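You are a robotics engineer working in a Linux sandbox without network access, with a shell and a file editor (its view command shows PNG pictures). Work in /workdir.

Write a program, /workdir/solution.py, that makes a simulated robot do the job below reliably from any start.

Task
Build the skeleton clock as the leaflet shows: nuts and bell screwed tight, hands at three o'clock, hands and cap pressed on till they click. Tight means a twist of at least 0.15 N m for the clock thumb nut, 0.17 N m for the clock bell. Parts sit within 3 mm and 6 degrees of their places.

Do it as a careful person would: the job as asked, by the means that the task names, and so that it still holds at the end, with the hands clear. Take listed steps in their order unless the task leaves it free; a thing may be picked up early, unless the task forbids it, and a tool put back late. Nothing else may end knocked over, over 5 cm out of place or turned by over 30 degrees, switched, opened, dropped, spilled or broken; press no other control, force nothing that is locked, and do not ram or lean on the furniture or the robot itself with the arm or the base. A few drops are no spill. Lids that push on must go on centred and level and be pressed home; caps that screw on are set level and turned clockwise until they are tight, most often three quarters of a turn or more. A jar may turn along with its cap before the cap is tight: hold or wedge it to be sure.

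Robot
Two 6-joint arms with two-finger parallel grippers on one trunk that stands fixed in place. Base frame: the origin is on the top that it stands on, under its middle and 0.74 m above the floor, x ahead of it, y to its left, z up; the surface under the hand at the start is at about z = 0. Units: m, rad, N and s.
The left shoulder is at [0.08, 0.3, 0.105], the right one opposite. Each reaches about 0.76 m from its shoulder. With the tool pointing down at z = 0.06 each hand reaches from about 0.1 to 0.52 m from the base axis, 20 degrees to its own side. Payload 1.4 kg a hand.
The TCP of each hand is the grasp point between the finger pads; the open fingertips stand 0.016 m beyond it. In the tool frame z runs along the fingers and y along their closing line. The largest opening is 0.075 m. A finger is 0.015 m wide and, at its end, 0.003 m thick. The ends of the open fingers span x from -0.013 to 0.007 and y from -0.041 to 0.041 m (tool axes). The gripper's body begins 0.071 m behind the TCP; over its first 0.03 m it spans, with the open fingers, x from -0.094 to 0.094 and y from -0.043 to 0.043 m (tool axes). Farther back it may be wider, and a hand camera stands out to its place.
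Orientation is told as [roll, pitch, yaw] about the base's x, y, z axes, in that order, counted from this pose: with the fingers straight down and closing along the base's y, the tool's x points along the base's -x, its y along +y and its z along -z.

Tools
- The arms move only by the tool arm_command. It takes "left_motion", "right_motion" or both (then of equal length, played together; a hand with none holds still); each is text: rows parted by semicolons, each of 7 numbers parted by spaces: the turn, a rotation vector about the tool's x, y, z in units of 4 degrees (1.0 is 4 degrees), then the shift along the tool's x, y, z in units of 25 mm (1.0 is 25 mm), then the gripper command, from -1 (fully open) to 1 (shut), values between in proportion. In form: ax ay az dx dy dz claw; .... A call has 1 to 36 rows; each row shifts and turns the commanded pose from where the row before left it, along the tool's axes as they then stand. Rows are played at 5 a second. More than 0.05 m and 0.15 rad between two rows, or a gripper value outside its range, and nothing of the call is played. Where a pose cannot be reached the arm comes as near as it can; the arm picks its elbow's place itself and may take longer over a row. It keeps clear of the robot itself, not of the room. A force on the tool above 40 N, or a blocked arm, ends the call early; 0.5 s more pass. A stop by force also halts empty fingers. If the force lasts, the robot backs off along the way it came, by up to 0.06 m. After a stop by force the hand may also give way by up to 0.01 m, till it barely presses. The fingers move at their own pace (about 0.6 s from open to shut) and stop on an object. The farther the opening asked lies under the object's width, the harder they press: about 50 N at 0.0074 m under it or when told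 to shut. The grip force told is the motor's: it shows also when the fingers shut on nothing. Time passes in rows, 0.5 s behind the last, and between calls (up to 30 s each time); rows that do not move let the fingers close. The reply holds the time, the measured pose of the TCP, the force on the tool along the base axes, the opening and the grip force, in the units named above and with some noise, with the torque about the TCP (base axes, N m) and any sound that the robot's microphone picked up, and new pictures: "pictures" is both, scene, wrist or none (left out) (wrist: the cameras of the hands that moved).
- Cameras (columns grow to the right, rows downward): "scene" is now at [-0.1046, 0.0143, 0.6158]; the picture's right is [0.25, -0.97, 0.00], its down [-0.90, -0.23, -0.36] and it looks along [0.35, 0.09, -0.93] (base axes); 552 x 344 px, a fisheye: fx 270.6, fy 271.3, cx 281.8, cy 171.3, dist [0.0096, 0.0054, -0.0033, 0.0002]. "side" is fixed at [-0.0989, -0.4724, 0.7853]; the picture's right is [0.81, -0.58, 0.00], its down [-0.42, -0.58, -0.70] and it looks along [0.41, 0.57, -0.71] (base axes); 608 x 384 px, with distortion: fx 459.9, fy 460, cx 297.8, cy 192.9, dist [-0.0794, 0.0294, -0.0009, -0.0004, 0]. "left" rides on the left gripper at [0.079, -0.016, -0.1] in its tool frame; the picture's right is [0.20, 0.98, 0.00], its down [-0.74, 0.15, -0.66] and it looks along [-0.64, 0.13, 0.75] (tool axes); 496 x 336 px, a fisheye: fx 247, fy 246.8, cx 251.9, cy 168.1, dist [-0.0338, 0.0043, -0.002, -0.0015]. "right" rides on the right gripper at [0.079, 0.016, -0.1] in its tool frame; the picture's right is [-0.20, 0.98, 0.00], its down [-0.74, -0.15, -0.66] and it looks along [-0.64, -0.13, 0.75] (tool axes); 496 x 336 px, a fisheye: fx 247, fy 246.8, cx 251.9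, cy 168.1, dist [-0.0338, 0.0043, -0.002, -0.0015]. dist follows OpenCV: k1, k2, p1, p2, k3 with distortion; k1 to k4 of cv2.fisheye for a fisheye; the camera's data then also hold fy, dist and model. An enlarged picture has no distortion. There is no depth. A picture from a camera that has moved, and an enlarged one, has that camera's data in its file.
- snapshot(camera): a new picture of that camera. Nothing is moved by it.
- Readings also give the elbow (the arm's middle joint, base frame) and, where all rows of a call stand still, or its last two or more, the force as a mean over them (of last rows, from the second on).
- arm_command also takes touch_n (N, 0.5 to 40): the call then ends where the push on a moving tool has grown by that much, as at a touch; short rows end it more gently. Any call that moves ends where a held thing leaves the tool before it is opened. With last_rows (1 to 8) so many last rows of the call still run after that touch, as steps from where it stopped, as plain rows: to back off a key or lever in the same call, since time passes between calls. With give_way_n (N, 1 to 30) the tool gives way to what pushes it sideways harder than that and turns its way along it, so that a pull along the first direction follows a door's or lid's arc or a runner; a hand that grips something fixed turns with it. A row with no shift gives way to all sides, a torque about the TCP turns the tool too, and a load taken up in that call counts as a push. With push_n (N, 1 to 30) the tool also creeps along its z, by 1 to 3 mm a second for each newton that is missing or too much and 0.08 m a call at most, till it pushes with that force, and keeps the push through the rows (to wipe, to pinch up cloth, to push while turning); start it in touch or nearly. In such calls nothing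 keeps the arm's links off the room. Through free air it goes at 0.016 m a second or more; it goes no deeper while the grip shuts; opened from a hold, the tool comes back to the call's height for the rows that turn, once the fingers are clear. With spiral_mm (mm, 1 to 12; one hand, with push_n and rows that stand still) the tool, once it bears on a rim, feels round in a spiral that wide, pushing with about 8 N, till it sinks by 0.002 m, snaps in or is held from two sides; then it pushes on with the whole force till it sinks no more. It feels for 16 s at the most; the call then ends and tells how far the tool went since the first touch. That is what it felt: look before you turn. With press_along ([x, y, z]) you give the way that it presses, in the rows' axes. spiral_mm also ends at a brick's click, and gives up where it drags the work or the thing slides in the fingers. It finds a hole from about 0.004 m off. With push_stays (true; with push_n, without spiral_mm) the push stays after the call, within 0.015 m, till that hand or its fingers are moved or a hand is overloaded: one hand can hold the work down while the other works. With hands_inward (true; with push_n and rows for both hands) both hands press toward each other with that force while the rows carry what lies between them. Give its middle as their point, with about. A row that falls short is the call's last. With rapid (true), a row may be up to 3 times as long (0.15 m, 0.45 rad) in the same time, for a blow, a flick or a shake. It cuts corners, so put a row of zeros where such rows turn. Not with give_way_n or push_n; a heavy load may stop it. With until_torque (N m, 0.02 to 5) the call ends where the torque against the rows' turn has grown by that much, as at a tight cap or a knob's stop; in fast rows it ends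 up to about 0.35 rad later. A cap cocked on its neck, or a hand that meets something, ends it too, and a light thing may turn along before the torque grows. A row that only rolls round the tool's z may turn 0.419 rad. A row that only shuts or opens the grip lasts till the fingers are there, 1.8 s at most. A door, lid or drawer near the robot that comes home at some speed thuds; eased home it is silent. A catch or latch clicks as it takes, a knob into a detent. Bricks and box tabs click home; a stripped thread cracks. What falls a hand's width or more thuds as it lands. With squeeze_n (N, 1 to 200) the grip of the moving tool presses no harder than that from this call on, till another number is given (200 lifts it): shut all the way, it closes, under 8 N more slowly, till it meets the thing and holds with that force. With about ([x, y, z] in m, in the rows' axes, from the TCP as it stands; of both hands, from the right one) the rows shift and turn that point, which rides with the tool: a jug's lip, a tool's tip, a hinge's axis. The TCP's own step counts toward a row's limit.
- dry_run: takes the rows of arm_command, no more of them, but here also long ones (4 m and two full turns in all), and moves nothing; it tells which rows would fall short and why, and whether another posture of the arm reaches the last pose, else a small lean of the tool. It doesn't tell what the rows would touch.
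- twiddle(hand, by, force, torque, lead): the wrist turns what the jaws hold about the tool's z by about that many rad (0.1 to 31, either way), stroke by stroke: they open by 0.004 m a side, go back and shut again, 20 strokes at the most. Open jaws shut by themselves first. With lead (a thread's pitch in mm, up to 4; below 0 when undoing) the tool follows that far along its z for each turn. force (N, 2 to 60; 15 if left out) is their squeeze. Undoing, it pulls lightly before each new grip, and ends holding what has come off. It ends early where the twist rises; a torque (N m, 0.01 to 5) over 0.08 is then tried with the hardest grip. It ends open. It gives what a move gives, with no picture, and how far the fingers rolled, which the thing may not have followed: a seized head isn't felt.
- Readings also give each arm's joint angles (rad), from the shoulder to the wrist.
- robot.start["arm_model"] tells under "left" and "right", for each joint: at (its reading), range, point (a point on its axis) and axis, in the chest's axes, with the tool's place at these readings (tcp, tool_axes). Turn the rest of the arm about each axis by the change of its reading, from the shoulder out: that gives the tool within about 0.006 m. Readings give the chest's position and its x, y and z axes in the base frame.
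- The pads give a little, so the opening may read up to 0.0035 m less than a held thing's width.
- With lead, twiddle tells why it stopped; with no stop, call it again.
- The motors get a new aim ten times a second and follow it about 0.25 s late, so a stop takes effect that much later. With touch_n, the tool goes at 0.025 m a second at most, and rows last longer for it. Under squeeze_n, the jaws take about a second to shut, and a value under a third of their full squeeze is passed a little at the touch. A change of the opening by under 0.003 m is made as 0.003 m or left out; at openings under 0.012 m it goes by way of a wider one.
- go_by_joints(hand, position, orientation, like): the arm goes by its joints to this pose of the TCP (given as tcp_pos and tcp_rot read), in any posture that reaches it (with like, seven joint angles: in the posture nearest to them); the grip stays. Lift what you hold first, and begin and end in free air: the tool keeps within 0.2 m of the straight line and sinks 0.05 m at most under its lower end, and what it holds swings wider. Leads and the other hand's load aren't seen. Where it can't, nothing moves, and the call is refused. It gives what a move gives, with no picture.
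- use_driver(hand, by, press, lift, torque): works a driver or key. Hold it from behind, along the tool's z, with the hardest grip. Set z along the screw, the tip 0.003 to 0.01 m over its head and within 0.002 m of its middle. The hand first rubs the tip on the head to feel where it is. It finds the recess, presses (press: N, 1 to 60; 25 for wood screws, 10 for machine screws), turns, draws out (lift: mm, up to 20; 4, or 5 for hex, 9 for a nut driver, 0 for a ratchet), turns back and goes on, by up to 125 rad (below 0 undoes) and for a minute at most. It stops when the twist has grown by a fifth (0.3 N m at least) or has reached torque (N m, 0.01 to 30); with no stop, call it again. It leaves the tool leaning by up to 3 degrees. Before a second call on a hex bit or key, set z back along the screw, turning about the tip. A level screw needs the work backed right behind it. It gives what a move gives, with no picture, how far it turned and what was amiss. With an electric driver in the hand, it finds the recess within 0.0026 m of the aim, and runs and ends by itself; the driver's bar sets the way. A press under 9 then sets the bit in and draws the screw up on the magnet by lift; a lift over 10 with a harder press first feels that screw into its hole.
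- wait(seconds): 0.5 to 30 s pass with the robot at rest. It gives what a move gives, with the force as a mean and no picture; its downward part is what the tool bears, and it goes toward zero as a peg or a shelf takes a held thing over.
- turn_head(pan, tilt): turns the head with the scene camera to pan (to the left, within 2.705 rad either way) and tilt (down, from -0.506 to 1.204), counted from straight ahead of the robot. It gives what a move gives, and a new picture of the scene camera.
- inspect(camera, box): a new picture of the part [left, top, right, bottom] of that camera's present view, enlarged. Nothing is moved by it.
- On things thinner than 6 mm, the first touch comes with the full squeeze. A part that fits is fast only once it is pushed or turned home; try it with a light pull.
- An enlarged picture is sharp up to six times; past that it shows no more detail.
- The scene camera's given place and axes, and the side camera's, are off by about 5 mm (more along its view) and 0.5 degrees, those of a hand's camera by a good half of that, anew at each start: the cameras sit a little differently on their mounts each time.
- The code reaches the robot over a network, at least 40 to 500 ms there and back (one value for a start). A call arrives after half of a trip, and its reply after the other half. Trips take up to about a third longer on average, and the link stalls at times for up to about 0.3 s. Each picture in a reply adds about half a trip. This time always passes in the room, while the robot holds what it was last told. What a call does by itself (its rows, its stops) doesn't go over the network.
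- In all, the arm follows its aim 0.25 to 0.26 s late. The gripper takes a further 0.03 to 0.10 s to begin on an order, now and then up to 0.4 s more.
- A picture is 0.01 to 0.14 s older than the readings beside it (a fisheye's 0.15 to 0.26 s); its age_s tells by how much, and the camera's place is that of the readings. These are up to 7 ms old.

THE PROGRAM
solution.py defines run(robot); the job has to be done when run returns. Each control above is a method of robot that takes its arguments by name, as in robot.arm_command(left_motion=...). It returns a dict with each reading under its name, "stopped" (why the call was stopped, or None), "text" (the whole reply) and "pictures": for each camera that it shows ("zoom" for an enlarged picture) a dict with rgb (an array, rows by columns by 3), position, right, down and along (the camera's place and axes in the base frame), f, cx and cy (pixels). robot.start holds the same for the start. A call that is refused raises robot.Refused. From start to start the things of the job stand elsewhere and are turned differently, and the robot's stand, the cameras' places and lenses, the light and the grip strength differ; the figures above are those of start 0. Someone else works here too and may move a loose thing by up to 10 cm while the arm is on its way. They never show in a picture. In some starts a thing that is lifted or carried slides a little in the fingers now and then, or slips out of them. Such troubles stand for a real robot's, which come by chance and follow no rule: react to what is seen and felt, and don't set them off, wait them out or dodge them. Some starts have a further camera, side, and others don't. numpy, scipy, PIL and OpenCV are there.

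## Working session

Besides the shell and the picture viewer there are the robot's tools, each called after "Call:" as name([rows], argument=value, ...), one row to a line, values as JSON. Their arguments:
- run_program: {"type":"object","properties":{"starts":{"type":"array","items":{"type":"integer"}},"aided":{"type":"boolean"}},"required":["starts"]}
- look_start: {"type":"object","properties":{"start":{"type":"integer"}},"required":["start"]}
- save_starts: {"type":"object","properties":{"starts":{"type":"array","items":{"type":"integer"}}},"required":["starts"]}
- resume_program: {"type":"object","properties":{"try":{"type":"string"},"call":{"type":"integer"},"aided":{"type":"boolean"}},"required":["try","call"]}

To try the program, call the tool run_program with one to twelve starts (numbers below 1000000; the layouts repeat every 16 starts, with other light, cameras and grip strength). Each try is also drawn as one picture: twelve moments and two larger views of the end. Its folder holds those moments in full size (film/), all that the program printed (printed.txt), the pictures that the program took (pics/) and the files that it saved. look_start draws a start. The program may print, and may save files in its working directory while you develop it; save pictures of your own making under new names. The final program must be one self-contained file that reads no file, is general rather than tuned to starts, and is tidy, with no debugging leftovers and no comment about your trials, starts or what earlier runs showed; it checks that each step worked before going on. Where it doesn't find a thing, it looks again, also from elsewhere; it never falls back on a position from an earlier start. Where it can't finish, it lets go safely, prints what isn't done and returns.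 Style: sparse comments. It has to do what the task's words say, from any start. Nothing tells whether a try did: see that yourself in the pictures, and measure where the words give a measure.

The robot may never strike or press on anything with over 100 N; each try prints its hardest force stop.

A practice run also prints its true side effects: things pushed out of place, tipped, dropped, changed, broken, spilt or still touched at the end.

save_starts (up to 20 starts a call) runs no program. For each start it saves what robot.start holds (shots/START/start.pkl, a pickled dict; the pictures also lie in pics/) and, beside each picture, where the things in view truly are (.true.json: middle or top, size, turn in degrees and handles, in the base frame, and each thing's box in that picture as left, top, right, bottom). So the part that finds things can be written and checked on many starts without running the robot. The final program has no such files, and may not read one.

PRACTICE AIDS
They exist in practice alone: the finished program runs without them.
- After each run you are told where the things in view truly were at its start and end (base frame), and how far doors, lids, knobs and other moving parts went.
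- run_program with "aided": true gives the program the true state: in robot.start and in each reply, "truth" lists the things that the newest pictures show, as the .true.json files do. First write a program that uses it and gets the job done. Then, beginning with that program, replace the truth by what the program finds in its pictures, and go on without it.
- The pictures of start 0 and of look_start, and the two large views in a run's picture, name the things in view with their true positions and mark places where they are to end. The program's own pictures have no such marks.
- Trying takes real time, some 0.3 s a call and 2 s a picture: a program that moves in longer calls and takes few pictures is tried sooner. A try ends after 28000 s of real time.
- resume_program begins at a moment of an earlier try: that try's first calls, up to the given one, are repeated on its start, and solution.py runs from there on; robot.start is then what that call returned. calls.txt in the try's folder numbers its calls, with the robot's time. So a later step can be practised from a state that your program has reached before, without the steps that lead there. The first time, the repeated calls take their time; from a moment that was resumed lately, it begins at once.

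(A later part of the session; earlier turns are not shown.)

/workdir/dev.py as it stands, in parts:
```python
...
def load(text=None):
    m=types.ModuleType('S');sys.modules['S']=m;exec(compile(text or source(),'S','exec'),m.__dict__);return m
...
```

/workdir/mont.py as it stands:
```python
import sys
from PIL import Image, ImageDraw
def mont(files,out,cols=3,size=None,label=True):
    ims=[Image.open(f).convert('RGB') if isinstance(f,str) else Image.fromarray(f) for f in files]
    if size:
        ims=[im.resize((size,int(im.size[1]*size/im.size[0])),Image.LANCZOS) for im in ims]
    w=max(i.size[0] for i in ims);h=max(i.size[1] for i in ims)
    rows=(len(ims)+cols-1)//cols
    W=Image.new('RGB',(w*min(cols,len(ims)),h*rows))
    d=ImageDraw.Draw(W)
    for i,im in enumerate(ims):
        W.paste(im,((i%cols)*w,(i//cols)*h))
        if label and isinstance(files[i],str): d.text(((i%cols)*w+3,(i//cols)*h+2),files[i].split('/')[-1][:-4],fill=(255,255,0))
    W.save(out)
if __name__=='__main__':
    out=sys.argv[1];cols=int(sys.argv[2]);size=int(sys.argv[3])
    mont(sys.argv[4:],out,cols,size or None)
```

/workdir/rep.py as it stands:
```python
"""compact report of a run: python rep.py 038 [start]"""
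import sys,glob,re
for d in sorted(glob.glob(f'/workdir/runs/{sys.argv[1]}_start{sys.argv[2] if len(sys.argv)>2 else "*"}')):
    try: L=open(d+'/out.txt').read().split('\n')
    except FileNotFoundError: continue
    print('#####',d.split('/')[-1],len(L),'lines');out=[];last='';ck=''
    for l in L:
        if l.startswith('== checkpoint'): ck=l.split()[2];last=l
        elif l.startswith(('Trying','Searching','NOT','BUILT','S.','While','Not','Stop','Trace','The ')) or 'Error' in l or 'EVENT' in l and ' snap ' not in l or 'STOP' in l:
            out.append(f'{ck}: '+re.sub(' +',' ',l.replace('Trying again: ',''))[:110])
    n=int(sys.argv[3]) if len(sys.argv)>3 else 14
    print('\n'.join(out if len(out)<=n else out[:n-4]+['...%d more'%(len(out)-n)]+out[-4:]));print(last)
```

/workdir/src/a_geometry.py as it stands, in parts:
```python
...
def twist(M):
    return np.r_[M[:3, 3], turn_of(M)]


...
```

Call:
run_program(starts=[48,51,53,57], aided=true)

```text
start 48: the program ran to its end; ended at 4450 s after 2219 calls; force stops 3, the hardest at 40 N; side effects: none; picture: runs/041_start48/film.png
truly, at the start (base frame, m): spring barrel middle [0.433, 0.533, 0.008], turned -98.0 degrees; large brass wheel middle [0.451, 0.261, 0.017], turned -78.0 degrees; copper wheel middle [0.313, 0.51, 0.019], turned 5.0 degrees; steel escape wheel middle [0.487, 0.342, 0.021], turned 39.0 degrees; blue anchor middle [0.357, 0.374, 0.031], turned -57.0 degrees; clock pillar middle [0.568, 0.379, 0.022], turned -91.0 degrees; clock pillar middle [0.123, 0.189, 0.022], turned -168.0 degrees; clock pillar middle [0.301, 0.44, 0.032], turned 16.0 degrees; clock pillar middle [0.325, 0.243, 0.022], turned 53.0 degrees; front plate middle [0.399, -0.049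, 0.014], turned -88.0 degrees; enamel clock face middle [0.44, -0.238, 0.015], turned -83.0 degrees; clock thumb nut middle [0.234, -0.008, 0.007], turned -46.0 degrees; clock thumb nut middle [0.255, -0.058, 0.007], turned -97.0 degrees; clock thumb nut middle [0.149, -0.14, 0.007], turned 91.0 degrees; clock thumb nut middle [0.196, -0.174, 0.007], turned 27.0 degrees; short hour hand middle [0.217, -0.106, 0.005], turned -90.0 degrees
truly, at the end (base frame, m): spring barrel middle [0.252, 0.13, 0.033], turned -8.0 degrees; large brass wheel middle [0.296, 0.13, 0.042], turned 170.0 degrees; copper wheel middle [0.322, 0.103, 0.044], turned -174.0 degrees; steel escape wheel middle [0.344, 0.13, 0.046], turned -83.0 degrees; blue anchor middle [0.368, 0.13, 0.046], turned -90.0 degrees; clock pillar middle [0.23, 0.185, 0.047], turned -143.0 degrees; clock pillar middle [0.38, 0.075, 0.047], turned 161.0 degrees; clock pillar middle [0.23, 0.075, 0.047], turned -149.0 degrees; clock pillar middle [0.38, 0.185, 0.047], turned 52.0 degrees; front plate middle [0.304, 0.13, 0.07], turned -90.0 degrees; enamel clock face middle [0.295, 0.13, 0.074], turned -90.0 degrees; clock thumb nut middle [0.38, 0.075, 0.079], turned 30.0 degrees; clock thumb nut middle [0.38, 0.185, 0.079], turned 27.0 degrees; clock thumb nut middle [0.23, 0.075, 0.079], turned -93.0 degrees; clock thumb nut middle [0.23, 0.185, 0.079], turned -78.0 degrees; short hour hand middle [0.295, 0.119, 0.088], turned -88.0 degrees

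start 51: the program ran to its end; ended at 1423 s after 811 calls; force stops 0; side effects: none; picture: runs/041_start51/film.png
truly, at the start (base frame, m): spring barrel middle [0.363, 0.442, 0.018], turned 140.0 degrees; large brass wheel middle [0.446, 0.336, 0.027], turned -58.0 degrees; copper wheel middle [0.158, 0.318, 0.019], turned 79.0 degrees; steel escape wheel middle [0.178, 0.513, 0.021], turned -100.0 degrees; blue anchor middle [0.118, 0.182, 0.021], turned 65.0 degrees; clock pillar middle [0.252, 0.34, 0.032], turned -96.0 degrees; clock pillar middle [0.439, 0.254, 0.022], turned -130.0 degrees; clock pillar middle [0.343, 0.35, 0.032], turned -69.0 degrees; clock pillar middle [0.343, 0.27, 0.008], turned 0.0 degrees; front plate middle [0.356, -0.048, 0.014], turned -94.0 degrees; enamel clock face middle [0.431, -0.261, 0.01], turned -172.0 degrees; clock thumb nut middle [0.22, -0.031, 0.007], turned 130.0 degrees; clock thumb nut middle [0.057, 0.079, 0.007], turned 124.0 degrees; clock thumb nut middle [0.228, -0.196, 0.007], turned -115.0 degrees; clock thumb nut middle [0.116, -0.159, 0.007], turned -32.0 degrees; short hour hand middle [0.212, -0.08, 0.005], turned 12.0 degrees
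truly, at the end (base frame, m): spring barrel middle [0.253, 0.13, 0.033], turned -27.0 degrees; large brass wheel middle [0.295, 0.129, 0.042], turned 175.0 degrees; copper wheel middle [0.323, 0.103, 0.044], turned -111.0 degrees; steel escape wheel middle [0.344, 0.13, 0.046], turned -174.0 degrees; blue anchor middle [0.368, 0.13, 0.046], turned -90.0 degrees; clock pillar middle [0.38, 0.075, 0.047], turned -52.0 degrees; clock pillar middle [0.439, 0.254, 0.022], turned -130.0 degrees; clock pillar middle [0.343, 0.35, 0.032], turned -69.0 degrees; clock pillar middle [0.343, 0.27, 0.008], turned 0.0 degrees; front plate middle [0.356, -0.048, 0.014], turned -94.0 degrees; enamel clock face middle [0.431, -0.261, 0.01], turned -172.0 degrees; clock thumb nut middle [0.22, -0.031, 0.007], turned 130.0 degrees; clock thumb nut middle [0.057, 0.079, 0.007], turned 124.0 degrees; clock thumb nut middle [0.228, -0.196, 0.007], turned -115.0 degrees; clock thumb nut middle [0.116, -0.159, 0.007], turned -32.0 degrees; short hour hand middle [0.212, -0.08, 0.005], turned 12.0 degrees

start 53: the program ran to its end; ended at 4788 s after 2370 calls; force stops 3, the hardest at 42 N; side effects: none; picture: runs/041_start53/film.png
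truly, at the start (base frame, m): spring barrel middle [0.274, 0.519, 0.008], turned 80.0 degrees; large brass wheel middle [0.174, 0.284, 0.017], turned -20.0 degrees; copper wheel middle [0.122, 0.411, 0.019], turned -8.0 degrees; steel escape wheel middle [0.539, 0.474, 0.021], turned 23.0 degrees; blue anchor middle [0.277, 0.368, 0.031], turned -56.0 degrees; clock pillar middle [0.349, 0.59, 0.022], turned -111.0 degrees; clock pillar middle [0.353, 0.409, 0.032], turned -94.0 degrees; clock pillar middle [0.437, 0.302, 0.032], turned -4.0 degrees; clock pillar middle [0.381, 0.541, 0.022], turned -10.0 degrees; front plate middle [0.38, -0.055, 0.014], turned -90.0 degrees; enamel clock face middle [0.424, -0.231, 0.015], turned -102.0 degrees; clock thumb nut middle [0.094, 0.131, 0.007], turned 161.0 degrees; clock thumb nut middle [0.174, -0.079, 0.007], turned 45.0 degrees; clock thumb nut middle [0.204, -0.139, 0.007], turned -9.0 degrees; clock thumb nut middle [0.144, -0.13, 0.007], turned 125.0 degrees; short hour hand middle [0.206, -0.209, 0.005], turned -109.0 degrees
truly, at the end (base frame, m): spring barrel middle [0.252, 0.131, 0.033], turned -13.0 degrees; large brass wheel middle [0.295, 0.13, 0.042], turned 23.0 degrees; copper wheel middle [0.322, 0.103, 0.044], turned -130.0 degrees; steel escape wheel middle [0.343, 0.131, 0.046], turned -52.0 degrees; blue anchor middle [0.368, 0.13, 0.046], turned -90.0 degrees; clock pillar middle [0.23, 0.185, 0.047], turned -127.0 degrees; clock pillar middle [0.38, 0.075, 0.047], turned -51.0 degrees; clock pillar middle [0.38, 0.185, 0.047], turned -81.0 degrees; clock pillar middle [0.23, 0.075, 0.047], turned -161.0 degrees; front plate middle [0.305, 0.13, 0.072], turned -90.0 degrees; enamel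 clock face middle [0.295, 0.131, 0.076], turned -91.0 degrees; clock thumb nut middle [0.38, 0.075, 0.082], turned 100.0 degrees; clock thumb nut middle [0.38, 0.185, 0.082], turned 53.0 degrees; clock thumb nut middle [0.23, 0.185, 0.079], turned 110.0 degrees; clock thumb nut middle [0.23, 0.075, 0.079], turned -148.0 degrees; short hour hand middle [0.295, 0.119, 0.09], turned -87.0 degrees

start 57: the program ran to its end; ended at 1156 s after 593 calls; force stops 0; side effects: none; picture: runs/041_start57/film.png
truly, at the start (base frame, m): spring barrel middle [0.186, 0.487, 0.014], turned 169.0 degrees; large brass wheel middle [0.433, 0.278, 0.018], turned 109.0 degrees; copper wheel middle [0.331, 0.366, 0.029], turned -20.0 degrees; steel escape wheel middle [0.105, 0.18, 0.021], turned 105.0 degrees; blue anchor middle [0.373, 0.561, 0.021], turned -34.0 degrees; clock pillar middle [0.347, 0.303, 0.032], turned 180.0 degrees; clock pillar middle [0.475, 0.483, 0.022], turned -135.0 degrees; clock pillar middle [0.138, 0.287, 0.022], turned -120.0 degrees; clock pillar middle [0.127, 0.118, 0.022], turned 11.0 degrees; front plate middle [0.394, -0.043, 0.014], turned -87.0 degrees; enamel clock face middle [0.458, -0.187, 0.015], turned -84.0 degrees; clock thumb nut middle [0.122, 0.035, 0.007], turned 62.0 degrees; clock thumb nut middle [0.257, -0.013, 0.007], turned 65.0 degrees; clock thumb nut middle [0.183, -0.027, 0.007], turned -70.0 degrees; clock thumb nut middle [0.079, -0.107, 0.007], turned 149.0 degrees; short hour hand middle [0.194, -0.147, 0.005], turned -100.0 degrees
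truly, at the end (base frame, m): spring barrel middle [0.252, 0.13, 0.033], turned 27.0 degrees; large brass wheel middle [0.295, 0.13, 0.042], turned 6.0 degrees; copper wheel middle [0.322, 0.103, 0.044], turned -108.0 degrees; steel escape wheel middle [0.343, 0.13, 0.046], turned -65.0 degrees; blue anchor middle [0.368, 0.13, 0.046], turned -90.0 degrees; clock pillar middle [0.23, 0.075, 0.047], turned -154.0 degrees; clock pillar middle [0.23, 0.185, 0.047], turned 150.0 degrees; clock pillar middle [0.38, 0.075, 0.047], turned -68.0 degrees; clock pillar middle [0.38, 0.185, 0.047], turned 84.0 degrees; front plate middle [0.394, -0.043, 0.014], turned -87.0 degrees; enamel clock face middle [0.458, -0.187, 0.015], turned -84.0 degrees; clock thumb nut middle [0.122, 0.035, 0.007], turned 62.0 degrees; clock thumb nut middle [0.257, -0.013, 0.007], turned 65.0 degrees; clock thumb nut middle [0.183, -0.027, 0.007], turned -70.0 degrees; clock thumb nut middle [0.079, -0.107, 0.007], turned 149.0 degrees; short hour hand middle [0.194, -0.147, 0.005], turned -100.0 degrees
```

```bash
cd /workdir; python rep.py 041 '*' 22
```

```text
##### 041_start48 1420 lines
08: something is in the way by the pillar.
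08:  EVENT 444 None stopped in row 4 (left hand): the force on the tool passed its limit at 40 N (th [588. 377. 83
08:  STOP (75, 75, None) -34.5 q [-0.14 1.05 0.4 1.32 1.68 0.33] elbow 57.0 tip [579. 375. 63.] goal [-0.15 0.95 0
08: stopped in row 4 (left hand): the force on the tool passed its limit at 40 N (the readings are from after the 
08:  EVENT 446 None stopped in row 3 (left hand): the force on the tool passed its limit at 40 N (th [584. 375. 79
08:  STOP (75, 75, None) -30.9 q [-0.14 1.05 0.43 1.32 1.68 0.35] elbow 57.0 tip [575. 374. 59.] goal [-0.08 0.84 
08: stopped in row 3 (left hand): the force on the tool passed its limit at 40 N (the readings are from after the 
08:  EVENT 448 None stopped in row 3 (left hand): the force on the tool passed its limit at 40 N (th [586. 376. 73
08:  STOP (75, 75, None) -35.0 q [-0.14 1.08 0.39 1.34 1.68 0.35] elbow 57.0 tip [577. 374. 53.] goal [-0.2 0.75 0
08: stopped in row 3 (left hand): the force on the tool passed its limit at 40 N (the readings are from after the 
10: the thumb nut lies otherwise than it seemed.
10: the thumb nut lies otherwise than it seemed.
10: the thumb nut lies otherwise than it seemed.
10: the thumb nut lies otherwise than it seemed.
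10: the thumb nut lies otherwise than it seemed.
10: the thumb nut lies otherwise than it seemed.
10: the thumb nut lies otherwise than it seemed.
10: the thumb nut lies otherwise than it seemed.
...24 more
17:  EVENT 2117 pop [295. 122. 143.]
18: there is no way to take the cap.
18: the cap lies otherwise than it seemed.
19: BUILT
== checkpoint 19 2218 t=4444 cpu=376
##### 041_start51 475 lines
06: there is no way to take the pillar.
06: there is no way to take the pillar.
06: there is no way to take the pillar.
06: there is no way to take the pillar.
06: there is no way to take the pillar.
06: there is no way to take the pillar.
06: there is no way to take the pillar.
06: there is no way to take the pillar.
06: there is no way to take the pillar.
06: there is no way to take the pillar.
06: there is no way to take the pillar.
06: there is no way to take the pillar.
06: there is no way to take the pillar.
06: there is no way to take the pillar.
06: there is no way to take the pillar.
06: there is no way to take the pillar.
06: there is no way to take the pillar.
06: there is no way to take the pillar.
06: there is no way to take the pillar.
06: there is no way to take the pillar.
06: Traceback (most recent call last):
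06: S.Lost: the pillar does not get into its place
== checkpoint 06 370 t=632 cpu=134
##### 041_start53 1317 lines
00: the barrel is not where it was.
10:  EVENT 567 None stopped in row 15 (left hand): the held thing left the tool; the commanded pose [398. 75. 96.]
10: NOT FAST
11: NOT FAST
14:  STOP (135, 135, 300) -1.9 q [-0.12 0.97 0.33 1.43 1.56 -0.08] elbow 57.0 tip [591. 356. 128.] goal [-0.14 0.7
14: a pose is out of reach.
14: the clock does not show where it was.
16:  EVENT 1265 None stopped in row 6 (left hand): the force on the tool passed its limit at 42 N (th [298. 142. 1
16:  EVENT 1394 None stopped in row 6 (left hand): the force on the tool passed its limit at 42 N (th [300. 142. 1
16:  EVENT 1449 None stopped in row 6 (left hand): the force on the tool passed its limit at 42 N (th [300. 142. 1
16: NOT FAST
17: Searching for the minute hand.
17: there is no way to take the minute hand.
17: there is no way to take the minute hand.
17: there is no way to take the minute hand.
17: there is no way to take the minute hand.
17: Searching for the minute hand.
17: Searching for the minute hand.
...2 more
17: Searching for the minute hand.
17: Searching for the minute hand.
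17: Traceback (most recent call last):
17: S.Lost: the minute hand is not to be found
== checkpoint 17 1594 t=3012 cpu=380
##### 041_start57 398 lines
00: the barrel is not where it was.
09: there is no way to take the front plate.
09: there is no way to take the front plate.
09: there is no way to take the front plate.
09: there is no way to take the front plate.
09: there is no way to take the front plate.
09: there is no way to take the front plate.
09: there is no way to take the front plate.
09: there is no way to take the front plate.
09: there is no way to take the front plate.
09: there is no way to take the front plate.
09: there is no way to take the front plate.
09: there is no way to take the front plate.
09: there is no way to take the front plate.
09: there is no way to take the front plate.
09: there is no way to take the front plate.
09: there is no way to take the front plate.
09: there is no way to take the front plate.
...1 more
09: there is no way to take the front plate.
09: there is no way to take the front plate.
09: Traceback (most recent call last):
09: S.Lost: the front plate does not get into its place
== checkpoint 09 471 t=790 cpu=146
```

```bash
cd /workdir; for s in 48 51 53 57; do ls -l --time-style=+%H:%M runs/041_start$s/ck_* | awk '{printf "%s %s  ", $6, $7}' | sed 's/ck_//g;s/.pkl//g'; echo; ls -l --time-style=+%H:%M runs/041_start$s/out.txt runs/041_start$s/film.png| awk '{print $6,$7}'; ls runs/041_start$s/pics | grep -c png; done; cut -d' ' -f2- runs/041_start48/calls.txt | head -3; nproc; df -h . | tail -1
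```

```text
23:14 runs/041_start48/00_144  23:15 runs/041_start48/01_185  23:17 runs/041_start48/02_226  23:18 runs/041_start48/03_260  23:19 runs/041_start48/04_292  23:20 runs/041_start48/05_331  23:21 runs/041_start48/06_362  23:22 runs/041_start48/07_394  23:23 runs/041_start48/08_430  23:24 runs/041_start48/09_484  23:26 runs/041_start48/10_526  23:40 runs/041_start48/11_829  23:51 runs/041_start48/12_1058  00:03 runs/041_start48/13_1233  00:14 runs/041_start48/14_1393  00:51 runs/041_start48/15_1823  00:53 runs/041_start48/16_1908  00:58 runs/041_start48/17_2038  01:02 runs/041_start48/18_2135  01:04 runs/041_start48/19_2218  
00:00 runs/041_start48/film.png
01:04 runs/041_start48/out.txt
638
23:16 runs/041_start51/00_159  23:17 runs/041_start51/01_196  23:18 runs/041_start51/02_232  23:19 runs/041_start51/03_263  23:20 runs/041_start51/04_296  23:21 runs/041_start51/05_331  23:22 runs/041_start51/06_370  
00:00 runs/041_start51/film.png
23:32 runs/041_start51/out.txt
380
23:14 runs/041_start53/00_151  23:16 runs/041_start53/01_190  23:17 runs/041_start53/02_220  23:18 runs/041_start53/03_259  23:18 runs/041_start53/04_289  23:19 runs/041_start53/05_320  23:20 runs/041_start53/06_353  23:21 runs/041_start53/07_383  23:22 runs/041_start53/08_413  23:23 runs/041_start53/09_443  23:24 runs/041_start53/10_481  23:32 runs/041_start53/11_616  23:39 runs/041_start53/12_733  23:50 runs/041_start53/13_871  00:00 runs/041_start53/14_1003  00:08 runs/041_start53/15_1136  00:10 runs/041_start53/16_1195  00:34 runs/041_start53/17_1594  
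00:00 runs/041_start53/film.png
01:03 runs/041_start53/out.txt
867
23:16 runs/041_start57/00_160  23:17 runs/041_start57/01_203  23:18 runs/041_start57/02_237  23:19 runs/041_start57/03_271  23:20 runs/041_start57/04_308  23:21 runs/041_start57/05_337  23:22 runs/041_start57/06_367  23:23 runs/041_start57/07_399  23:24 runs/041_start57/08_435  23:25 runs/041_start57/09_471  
00:00 runs/041_start57/film.png
23:31 runs/041_start57/out.txt
258
1.5 s turn_head
1.7 s inspect
2.2 s inspect
2
/dev/vda        252G  6.6G   75G   9% /
```

```bash
cd /workdir; grep -n "checkpoint" runs/041_start48/out.txt | tr '\n' ';' | sed 's/== checkpoint//g'; echo; awk '/checkpoint 00/{f=1} /checkpoint 02/{f=0} f' runs/041_start48/out.txt | cut -c1-170 | head -60
```

```text
5: 00 144 t=157 cpu=58;43: 01 185 t=323 cpu=62;87: 02 226 t=388 cpu=65;116: 03 260 t=441 cpu=68;148: 04 292 t=490 cpu=72;186: 05 331 t=546 cpu=78;218: 06 362 t=596 cpu=85;247: 07 394 t=642 cpu=89;282: 08 430 t=696 cpu=91;338: 09 484 t=776 cpu=98;381: 10 526 t=830 cpu=103;550: 11 829 t=1550 cpu=155;674: 12 1058 t=2108 cpu=195;772: 13 1233 t=2530 cpu=231;853: 14 1393 t=2886 cpu=247;1112: 15 1823 t=3786 cpu=276;1186: 16 1908 t=3925 cpu=301;1283: 17 2038 t=4145 cpu=331;1360: 18 2135 t=4302 cpu=352;1418: 19 2218 t=4444 cpu=376;
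== checkpoint 00 144 t=157 cpu=58
plan barrel [420. 534.   8.] 0.96 tilt 0 merit 0.84
pick left barrel [420. 534.   8.] tilt 0 waist 0 lean 0.10 merit 0.93
   0148_locate barrel 0.79/311 [1.1 -2.1 -0.4 0.1 0.0 0.0] tilt0
   0152_locate barrel 0.84/311 [-0.1 -0.9 0.3 0.2 0.1 0.0] tilt1
   0157_locate barrel 0.84/294 [0.1 -0.0 -0.0 0.1 0.0 0.0] tilt1
   159 shut tip [422.7 533.3 6.7] lag [-1.0 0.5 1.2] F [0.3 -0.2 2.0] M [-0.03 0.01 0.05] gap 50.2 
   0161_hold barrel 0.87/252 [-0.7 1.3 -0.5 0.3 -0.1 0.0] tilt1
   0164_hold barrel 0.86/252 [-0.5 -0.8 -0.1 0.2 0.3 0.0] tilt0
   0165_base  0.83/540 [-0.7 -0.6 0.1 -0.3 0.1 -0.3] tilt0
   0165_hold barrel 0.84/252 [-0.0 0.0 -0.2 -0.2 0.0 -0.0] tilt0
   miss [-1.27 -0.   28.45] [-0.07 -0.13  0.8 ]
   0167_base  0.81/567 [0.1 0.9 0.2 -0.3 0.1 -0.0] tilt0
   0167_hold barrel 0.85/253 [0.1 0.1 -0.1 0.1 -0.2 -0.0] tilt0
   miss [ 2.13  0.04 20.36] [ 0.14 -0.21 -0.23]
   0169_base  0.81/563 [0.1 0.9 0.1 -0.3 0.1 0.0] tilt0
   0169_hold barrel 0.84/253 [-0.1 0.0 -0.1 0.1 -0.0 -0.0] tilt0
   miss [-0.83 -0.51 20.03] [0.11 0.06 0.04]
   0171_base  0.81/562 [-0.3 0.5 0.1 -0.3 0.1 -0.1] tilt0
   0171_hold barrel 0.86/251 [0.0 -0.1 0.0 -0.0 -0.0 -0.0] tilt0
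   miss [-1.76 -0.78 20.99] [-0.22 -0.31 -0.15]
   0173_base  0.81/564 [0.2 0.9 0.0 -0.3 0.1 0.0] tilt0
   0173_hold barrel 0.86/252 [-0.0 0.0 -0.0 0.0 0.0 0.0] tilt1
   miss [-0.73  0.11 19.9 ] [ 0.21  0.2  -0.12]
   0175_base  0.82/565 [-0.0 0.7 0.1 -0.3 0.1 -0.1] tilt0
   0175_hold barrel 0.83/252 [-0.1 0.1 -0.2 0.0 0.1 -0.0] tilt0
   miss [ 0.59  0.94 20.4 ] [-0.06 -0.1   0.21]
   0177_base  0.81/566 [0.1 0.9 0.0 -0.3 0.1 -0.0] tilt0
   0177_hold barrel 0.86/252 [0.1 -0.1 0.1 -0.1 -0.0 0.0] tilt0
   miss [ 0.31  0.32 19.23] [-0.38 -0.12  0.09]
   0179_base  0.81/566 [-0.6 0.4 0.3 -0.3 0.1 -0.1] tilt0
   0179_hold barrel 0.83/253 [0.0 0.1 -0.0 0.0 -0.0 0.0] tilt1
   miss [-0.27 -0.14  9.87] [ 0.14  0.2  -0.05]
   179 entered 8.1 tip [240.5 131.4 42.6] lag [0.4 0.3 1.0] F [-1.1 -0.0 1.1] M [0.06 0.02 0.01] gap 50.2 
   180 lowered 1.2 tip [239.4 132.7 32.9] lag [0.2 1.7 2.3] F [-1.0 -0.1 4.9] M [-0.04 -0.06 0.06] gap 50.2 
   TRUE 182 pring barrel [252 130  33] tilt 0 yaw -8.0
   0184_base  0.80/585 [0.5 0.9 0.4 -0.3 0.1 0.0] tilt0
   0185_seated barrel 0.84/311 [-0.2 0.3 0.4 -0.2 0.2 -0.0] tilt0
== checkpoint 01 185 t=323 cpu=62
plan brass wheel [439. 261.  15.] 0.99 tilt 0 merit 0.78
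pick left brass wheel [439. 261.  15.] tilt 0 waist 0 lean 0.25 merit 0.93
   0189_locate brass  0.85/328 [-1.1 -0.8 1.6 -0.1 -0.1 -0.0] tilt0
   0191_locate brass  0.86/318 [-0.3 0.3 -0.1 0.1 0.0 0.0] tilt0
   0197_locate brass  0.83/299 [-0.5 -0.3 -0.8 0.0 0.1 0.0] tilt0
   198 shut tip [436.7 262.1 23.0] lag [-0.7 -1.3 1.5] F [-3.7 -0.4 1.1] M [-0.04 -0.01 0.06] gap 14.6 
   0200_hold brass  0.87/230 [0.3 0.4 -0.2 0.5 -0.1 0.0] tilt1
   0202_hold brass  0.86/229 [-0.0 0.2 -0.0 0.1 -0.0 0.0] tilt1
   0203_base  0.74/847 [-0.3 -1.0 -0.3 -0.4 -0.3 -0.1] tilt0
   0203_hold brass  0.72/230 [0.0 0.2 -0.2 0.1 0.1 -0.0] tilt1
   miss [-3.27  0.24 97.17] [-0.88  0.56  0.82]
   0205_base  0.75/873 [0.2 0.4 -0.9 -0.3 -0.2 0.2] tilt0
   0205_hold brass  0.72/230 [-0.0 0.1 -0.1 0.1 0.0 -0.0] tilt1
   miss [ 2.13 -0.59 93.92] [ 0.77  0.08 -0.48]
   0207_base  0.76/858 [0.1 0.5 -0.9 -0.4 -0.3 0.2] tilt0
   0207_hold brass  0.72/230 [0.0 0.0 -0.1 -0.0 -0.0 0.0] tilt0
   miss [ 0.71 -0.5  89.76] [-0.03  0.01  0.07]
   0209_base  0.74/853 [-0.1 0.4 -0.5 -0.3 -0.2 0.2] tilt0
   0209_hold brass  0.68/231 [0.0 0.1 -0.1 -0.1 -0.0 0.0] tilt0
   miss [ 0.32 -0.66 89.46] [-0.29 -0.02  0.21]
   0211_base  0.75/858 [0.3 0.5 -0.8 -0.3 -0.3 0.2] tilt0
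```

```bash
cd /workdir; sed -n 283,338p runs/041_start48/out.txt | grep -v "_base\|miss" | cut -c1-190 | head -30; echo ......; sed -n 382,550p runs/041_start48/out.txt | grep -v "_base\|miss\|_hold" | cut -c1-150 | head -120
```

```text
plan pillar [556. 377.  21.] 0.86 tilt 0 merit 0.71
pick left pillar [556. 377.  21.] tilt 0 waist 0 lean 0.25 merit 0.85
   0433_locate pillar 0.87/298 [4.2 0.8 2.5 0.2 -0.1 0.0] tilt1
   0437_locate pillar 0.88/301 [-0.4 -1.7 -0.4 0.1 -0.0 0.0] tilt1
   441 blocked tip [560.6 374.5 53.0] lag [0.0 -0.0 -0.0] F [-10.2 -0.8 -3.4] M [0.04 -0.04 0.07] gap 30.9 stopped in row 2 (left hand): the force 
Trying again: something is in the way by the pillar.
plan pillar [560. 376.  23.] 0.86 tilt 1 merit 0.72
pick left pillar [560. 376.  23.] tilt 1 waist 0 lean 0.25 merit 0.86
   EVENT 444 None stopped in row 4 (left hand): the force on the tool passed its limit at 40 N (th [588. 377.  83.]
   STOP (75, 75, None) -34.5 q [-0.14  1.05  0.4   1.32  1.68  0.33] elbow 57.0 tip [579. 375.  63.] goal [-0.15  0.95  0.56  1.32  1.56 -0.14] least 57 [[0.3078, 0.335, 0.2341]]
Trying again: stopped in row 4 (left hand): the force on the tool passed its limit at 40 N (the readings are from after the stop); the commanded pose is now the measured one.
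plan pillar [560. 376.  23.] 0.86 tilt 1 merit 0.58
pick left pillar [560. 376.  23.] tilt 1 waist 0 lean 0.40 merit 0.96
   EVENT 446 None stopped in row 3 (left hand): the force on the tool passed its limit at 40 N (th [584. 375.  79.]
   STOP (75, 75, None) -30.9 q [-0.14  1.05  0.43  1.32  1.68  0.35] elbow 57.0 tip [575. 374.  59.] goal [-0.08  0.84  0.78  1.23  1.91  0.93] least 57 [[0.3069, 0.3342, 0.236]]
Trying again: stopped in row 3 (left hand): the force on the tool passed its limit at 40 N (the readings are from after the stop); the commanded pose is now the measured one.
plan pillar [560. 376.  23.] 0.86 tilt 1 merit 0.56
pick left pillar [560. 376.  23.] tilt 1 waist 0 lean 0.40 merit 0.97
   EVENT 448 None stopped in row 3 (left hand): the force on the tool passed its limit at 40 N (th [586. 376.  73.]
   STOP (75, 75, None) -35.0 q [-0.14  1.08  0.39  1.34  1.68  0.35] elbow 57.0 tip [577. 374.  53.] goal [-0.2   0.75  0.95  1.07  1.33 -0.68] least 57 [[0.31, 0.335, 0.23]]
Trying again: stopped in row 3 (left hand): the force on the tool passed its limit at 40 N (the readings are from after the stop); the commanded pose is now the measured one.
plan pillar [560. 376.  23.] 0.86 tilt 1 merit 0.44
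pick left pillar [560. 376.  23.] tilt 1 waist 0 lean -0.20 merit 0.51
   0451_locate pillar 0.86/255 [-1.3 -0.5 -0.0 -0.2 -0.1 -0.0] tilt0
   0455_locate pillar 0.88/271 [-0.4 1.0 0.9 0.0 -0.1 -0.0] tilt0
   0459_locate pillar 0.89/277 [-0.5 1.5 0.2 0.1 -0.0 -0.0] tilt1
   461 shut tip [559.3 379.4 37.1] lag [-1.3 1.1 3.6] F [7.0 -0.7 0.6] M [0.03 0.07 0.04] gap 15.8 
   0463_hold pillar 0.61/204 [0.7 0.3 -0.3 0.3 -0.0 -0.0] tilt1
   0465_hold pillar 0.88/207 [0.9 0.2 0.1 -2.1 0.2 -0.0] tilt1
   0466_hold pillar 0.80/205 [-0.0 -0.1 -0.7 0.2 0.0 -0.0] tilt1
......
plan thumb nut [237.  -9.  10.] 0.85 tilt 1 merit 0.82
pick left thumb nut [237.  -9.  10.] tilt 1 waist 0 lean 0.10 merit 0.84
   0529_locate thumb  0.90/149 [-16.3 0.6 -0.3 -0.4 0.9 -0.0] tilt0
   0537_examine thumb  0.90/0 [16.9 0.4 1.2 -0.4 -0.2 60.0] tilt1
   0537_examine thumb  0.90/0 [16.9 0.4 1.2 -0.4 -0.2 60.0] tilt1
   0537_examine thumb  0.90/0 [16.9 0.4 1.2 -0.4 -0.2 60.0] tilt1
Trying again: the thumb nut lies otherwise than it seemed.
plan thumb nut [238.  -8.  11.] 0.9 tilt 1 merit 0.8
pick left thumb nut [238.  -8.  11.] tilt 1 waist 0 lean 0.10 merit 0.99
   0541_locate thumb  0.80/149 [-10.6 16.3 -1.3 0.5 -0.1 -0.0] tilt0
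   0548_examine thumb  0.90/0 [10.6 -16.3 1.6 0.1 -1.0 -149.9] tilt1
   0548_examine thumb  0.90/0 [10.6 -16.3 1.6 0.1 -1.0 -149.9] tilt1
   0548_examine thumb  0.90/0 [10.6 -16.3 1.6 0.1 -1.0 -149.9] tilt1
Trying again: the thumb nut lies otherwise than it seemed.
plan thumb nut [238.  -8.  11.] 0.9 tilt 1 merit 0.79
pick left thumb nut [238.  -8.  11.] tilt 1 waist 0 lean 0.10 merit 0.97
   0552_locate thumb  0.77/149 [0.4 -17.9 -2.1 -0.6 0.1 -0.0] tilt0
   0559_examine thumb  0.90/0 [-0.2 17.0 4.2 -0.2 0.3 89.9] tilt0
   0559_examine thumb  0.90/0 [-0.2 17.0 4.2 -0.2 0.3 89.9] tilt0
   0559_examine thumb  0.90/0 [-0.2 17.0 4.2 -0.2 0.3 89.9] tilt0
Trying again: the thumb nut lies otherwise than it seemed.
plan thumb nut [237.  -8.  13.] 0.9 tilt 0 merit 0.82
pick left thumb nut [237.  -8.  13.] tilt 0 waist 0 lean 0.10 merit 0.95
   0563_locate thumb  0.78/149 [-17.4 -0.4 -4.2 -0.1 -0.3 0.0] tilt0
   0570_examine thumb  0.90/0 [17.4 0.9 2.2 0.7 0.6 -134.9] tilt1
   0570_examine thumb  0.90/0 [17.4 0.9 2.2 0.7 0.6 -134.9] tilt1
   0570_examine thumb  0.90/0 [17.4 0.9 2.2 0.7 0.6 -134.9] tilt1
Trying again: the thumb nut lies otherwise than it seemed.
plan thumb nut [237.  -8.  11.] 0.9 tilt 1 merit 0.81
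pick left thumb nut [237.  -8.  11.] tilt 1 waist 0 lean 0.25 merit 0.99
   0574_locate thumb  0.86/149 [12.7 -12.4 -1.7 0.2 -0.7 0.0] tilt0
   0581_examine thumb  0.90/0 [-13.4 13.0 1.0 1.3 -0.6 164.9] tilt1
   0581_examine thumb  0.90/0 [-13.4 13.0 1.0 1.3 -0.6 164.9] tilt1
   0581_examine thumb  0.90/0 [-13.4 13.0 1.0 1.3 -0.6 164.9] tilt1
Trying again: the thumb nut lies otherwise than it seemed.
plan thumb nut [238.  -8.  10.] 0.9 tilt 1 merit 0.79
pick left thumb nut [238.  -8.  10.] tilt 1 waist 0 lean 0.25 merit 0.97
   0585_locate thumb  0.76/139 [-16.1 9.0 -0.6 0.2 0.9 -0.0] tilt0
   0592_examine thumb  0.90/0 [15.0 -8.7 2.2 -0.1 -0.1 -164.9] tilt0
   0592_examine thumb  0.90/0 [15.0 -8.7 2.2 -0.1 -0.1 -164.9] tilt0
   0592_examine thumb  0.90/0 [15.0 -8.7 2.2 -0.1 -0.1 -164.9] tilt0
Trying again: the thumb nut lies otherwise than it seemed.
plan thumb nut [237.  -8.  11.] 0.9 tilt 0 merit 0.79
pick left thumb nut [237.  -8.  11.] tilt 0 waist 0 lean 0.25 merit 0.95
   0596_locate thumb  0.84/141 [12.0 -11.5 -1.8 0.0 0.1 -0.0] tilt0
   0603_examine thumb  0.91/0 [-12.1 11.9 2.6 -0.5 -0.9 -135.1] tilt1
   0603_examine thumb  0.91/0 [-12.1 11.9 2.6 -0.5 -0.9 -135.1] tilt1
   0603_examine thumb  0.91/0 [-12.1 11.9 2.6 -0.5 -0.9 -135.1] tilt1
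Trying again: the thumb nut lies otherwise than it seemed.
plan thumb nut [237.  -8.  12.] 0.91 tilt 1 merit 0.52
pick left thumb nut [237.  -8.  12.] tilt 1 waist 0 lean 0.25 merit 0.60
   0607_locate thumb  0.85/149 [-1.0 17.5 -3.1 -0.6 0.5 -0.0] tilt0
   0614_examine thumb  0.90/0 [0.5 -17.6 3.4 0.6 -0.3 0.0] tilt1
   0614_examine thumb  0.90/0 [0.5 -17.6 3.4 0.6 -0.3 0.0] tilt1
   0614_examine thumb  0.90/0 [0.5 -17.6 3.4 0.6 -0.3 0.0] tilt1
Trying again: the thumb nut lies otherwise than it seemed.
plan thumb nut [237.  -9.  13.] 0.9 tilt 1 merit 0.48
pick left thumb nut [237.  -9.  13.] tilt 1 waist 0 lean -0.35 merit 0.74
   0619_locate thumb  0.81/149 [0.5 15.8 -2.5 -0.6 0.3 0.0] tilt0
   0627_examine thumb  0.91/0 [-0.1 -15.9 0.4 0.0 -0.5 -180.0] tilt0
   0627_examine thumb  0.91/0 [-0.1 -15.9 0.4 0.0 -0.5 -180.0] tilt0
   0627_examine thumb  0.91/0 [-0.1 -15.9 0.4 0.0 -0.5 -180.0] tilt0
Trying again: the thumb nut lies otherwise than it seemed.
plan thumb nut [237.  -8.  11.] 0.91 tilt 0 merit 0.4
pick left thumb nut [237.  -8.  11.] tilt 0 waist 0 lean -0.35 merit 0.60
   0631_locate thumb  0.84/149 [1.2 -19.7 -0.7 -0.4 0.1 0.0] tilt0
   0638_examine thumb  0.90/0 [-0.8 19.9 2.4 0.7 0.9 149.9] tilt1
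   0638_examine thumb  0.90/0 [-0.8 19.9 2.4 0.7 0.9 149.9] tilt1
   0638_examine thumb  0.90/0 [-0.8 19.9 2.4 0.7 0.9 149.9] tilt1
Trying again: the thumb nut lies otherwise than it seemed.
plan thumb nut [238.  -9.  12.] 0.9 tilt 1 merit 0.25
pick left thumb nut [238.  -9.  12.] tilt 1 waist 0 lean 0.55 merit 0.96
   0642_locate thumb  0.78/166 [-8.2 15.4 -2.9 -0.8 0.4 -0.0] tilt0
   0649_examine thumb  0.91/0 [8.5 -14.7 2.2 0.3 -0.0 -60.0] tilt0
   0649_examine thumb  0.91/0 [8.5 -14.7 2.2 0.3 -0.0 -60.0] tilt0
   0649_examine thumb  0.91/0 [8.5 -14.7 2.2 0.3 -0.0 -60.0] tilt0
Trying again: the thumb nut lies otherwise than it seemed.
plan thumb nut [237.  -8.  12.] 0.91 tilt 0 merit 0.12
   bare [100.   5.   0.] 613 0.0
pick right thumb nut [237.  -8.  12.] tilt 0 waist 0 lean -0.35 merit 0.93
   0654_locate thumb  0.86/149 [-0.1 1.1 -1.3 -0.1 -0.0 -0.0] tilt0
   0658_locate thumb  0.90/149 [-0.8 0.8 0.7 0.2 -0.0 0.0] tilt0
   0664_locate thumb  0.88/149 [0.0 0.3 -0.9 0.0 -0.1 -0.0] tilt0
   665 shut tip [235.3 -4.7 9.2] lag [0.4 -1.6 -0.6] F [-0.0 -0.8 2.4] M [-0.05 -0.05 0.07] gap 22.7 
put [100.   5.   0.] tilt 0 lean -0.35 merit 0.86
   671 set down tip [98.3 5.6 12.3] lag [0.0 0.0 0.0] F [0.2 -2.2 -1.2] M [0.06 0.07 -0.06] gap 22.7 stopped in row 3 (right hand): the force
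   TRUE 672 ck thumb nut [98  4  7] tilt 0 yaw -1.0
   0674_locate thumb  0.87/149 [0.5 -1.4 0.0 -0.3 -0.4 -0.0] tilt0
plan thumb nut [100.   5.  14.] 1.0 tilt 0 merit 0.84
pick left thumb nut [100.   5.  14.] tilt 0 waist 0 lean 0.10 merit 0.97
   0678_locate thumb  0.83/149 [-11.4 11.5 -3.2 -0.0 0.2 0.0] tilt0
   0686_examine thumb  0.87/0 [-1.1 -2.7 -0.7 -1.9 0.0 -45.0] tilt2
   0686_examine thumb  0.87/0 [-1.1 -2.7 -0.7 -1.9 0.0 -45.0] tilt2
   0686_examine thumb  0.87/0 [-1.1 -2.7 -0.7 -1.9 0.0 -45.0] tilt2
Trying again: the thumb nut lies otherwise than it seemed.
plan thumb nut [85.  3. 10.] 0.87 tilt 2 merit 0.77
pick left thumb nut [85.  3. 10.] tilt 2 waist 0 lean -0.20 merit 0.91
   0690_locate thumb  0.77/149 [-2.3 2.4 -0.2 1.7 0.6 -0.0] tilt0
   0694_locate thumb  0.87/149 [-1.8 0.4 0.6 -0.1 -0.0 0.0] tilt0
   0700_locate thumb  0.81/149 [1.6 0.3 -0.5 0.0 0.2 -0.0] tilt0
   702 shut tip [81.7 5.1 6.7] lag [3.1 -3.8 1.3] F [-3.0 4.7 -0.2] M [-0.04 0.00 0.05] gap 22.7 
   719 entered 5.0 tip [364.9 72.2 81.4] lag [-0.9 0.3 0.3] F [5.0 -1.6 3.1] M [0.01 -0.14 0.06] gap 22.7 stopped in row 4 (left hand): the force 
   TRUE 720 ck thumb nut [380  75  85] tilt 0 yaw 44.0
   0723_seated thumb  0.79/149 [0.4 0.3 -0.4 -0.4 -0.2 -0.0] tilt0
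   0726_locate thumb  0.84/149 [0.0 -0.2 0.1 0.2 -0.0 0.0] tilt0
   730 turned z 78.4 tip [366.1 73.8 82.3] lag [-0.4 4.4 0.3] F [3.8 -3.8 3.7] M [-0.02 -0.01 0.10] gap 22.6 
   0733_locate thumb  0.86/149 [-0.3 0.4 0.4 -0.0 0.0 0.0] tilt0
   737 turned z 78.8 tip [366.5 74.5 85.2] lag [-0.0 1.8 0.5] F [3.9 -4.0 3.8] M [-0.08 -0.07 0.10] gap 22.9 
   0740_locate thumb  0.87/149 [-0.2 -0.3 -1.4 0.1 -0.1 0.0] tilt0
   744 turned z 77.4 tip [366.1 73.7 84.7] lag [-1.8 3.0 1.4] F [4.0 -4.1 5.9] M [0.00 -0.04 0.07] gap 22.4 
   0747_locate thumb  0.88/149 [-0.1 0.3 -0.3 -0.0 0.1 -0.0] tilt0
   751 turned z 77.1 tip [365.1 72.8 82.7] lag [-1.0 1.5 -0.7] F [5.8 -5.1 0.5] M [-0.14 -0.15 0.07] gap 23.0 
   0754_locate thumb  0.88/149 [0.4 0.5 -0.6 0.1 0.0 0.0] tilt0
   757 turned z 76.6 tip [366.1 74.1 82.3] lag [0.1 0.2 -1.6] F [5.3 -4.6 2.5] M [-0.11 -0.09 0.06] gap 22.4 
   0760_locate thumb  0.90/149 [-0.8 -1.3 -0.7 -0.1 -0.1 0.0] tilt0
   764 turned z 75.9 tip [366.4 74.2 81.3] lag [-1.6 2.4 -1.6] F [5.4 -5.1 1.2] M [-0.07 -0.04 0.02] gap 22.9 
   0767_locate thumb  0.86/149 [0.8 0.7 0.1 -0.1 0.0 0.0] tilt0
   770 turned z 76.0 tip [366.0 73.7 81.7] lag [-1.6 2.0 -0.4] F [5.4 -5.0 2.7] M [0.07 0.07 0.10] gap 22.6 
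   TRUE 771 ck thumb nut [380  75  81] tilt 0 yaw 132.0
   0773_locate thumb  0.89/149 [-0.6 -0.7 -0.6 0.0 0.0 0.0] tilt0
```

```bash
cd /workdir; ls runs/041_start48/pics | awk -F_ '$1>=433 && $1<=455' | grep png | tr '\n' ' '; python - <<'E'
import dev,dbg,numpy as np
S=dev.load()
for s,n in((48,'00_144'),(51,'00_159'),(53,'00_151'),(57,'00_160')):
    b=dbg.load(f'runs/041_start{s}/ck_{n}.pkl');print(s,S.twist(b.base),S.twist(b.leaflet),b.left.errors[:10]*57.3,b.left.spread,b.right.spread)
E
python mont.py v/a.png 3 500 runs/041_start48/0433_locate.jpg runs/041_start48/0437_locate.jpg runs/041_start48/0451_locate.jpg
```

```text
437_zoom.png 438_zoom.png 441_zoom.png 443_zoom.png 450_zoom.png 454_zoom.png 48 [281.85 129.54  25.06   0.     0.    -0.01] [521.16  25.95   0.     0.     0.    -0.01] [-0.01 -0.35  1.04  2.22 -0.78 -0.28  0.04  0.2   1.53  0.22] 0.8390556269258348 0.7508217245057484
51 [296.32 124.64  25.04   0.     0.    -0.01] [534.55  56.19   0.     0.     0.     0.03] [-0.   -0.34  0.24 -0.82 -2.06  3.25  0.    0.14  0.91  0.3 ] 0.7456778179573974 0.9264279703865466
53 [308.42 126.91  25.13   0.     0.    -0.02] [518.75  80.67   0.     0.     0.     0.02] [ 0.   -0.25  0.04 -3.53 -2.77 -1.58  0.02  0.19  0.59  0.3 ] 0.8646637859859907 0.8020306786393243
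57 [313.92 129.11  25.27   0.     0.     0.01] [548.45 133.63   0.     0.     0.     0.04] [ 0.01 -0.87  0.13 -4.85  0.56  5.    0.11  0.08  0.49  0.22] 0.6887799406707058 1.0542934383008886
```

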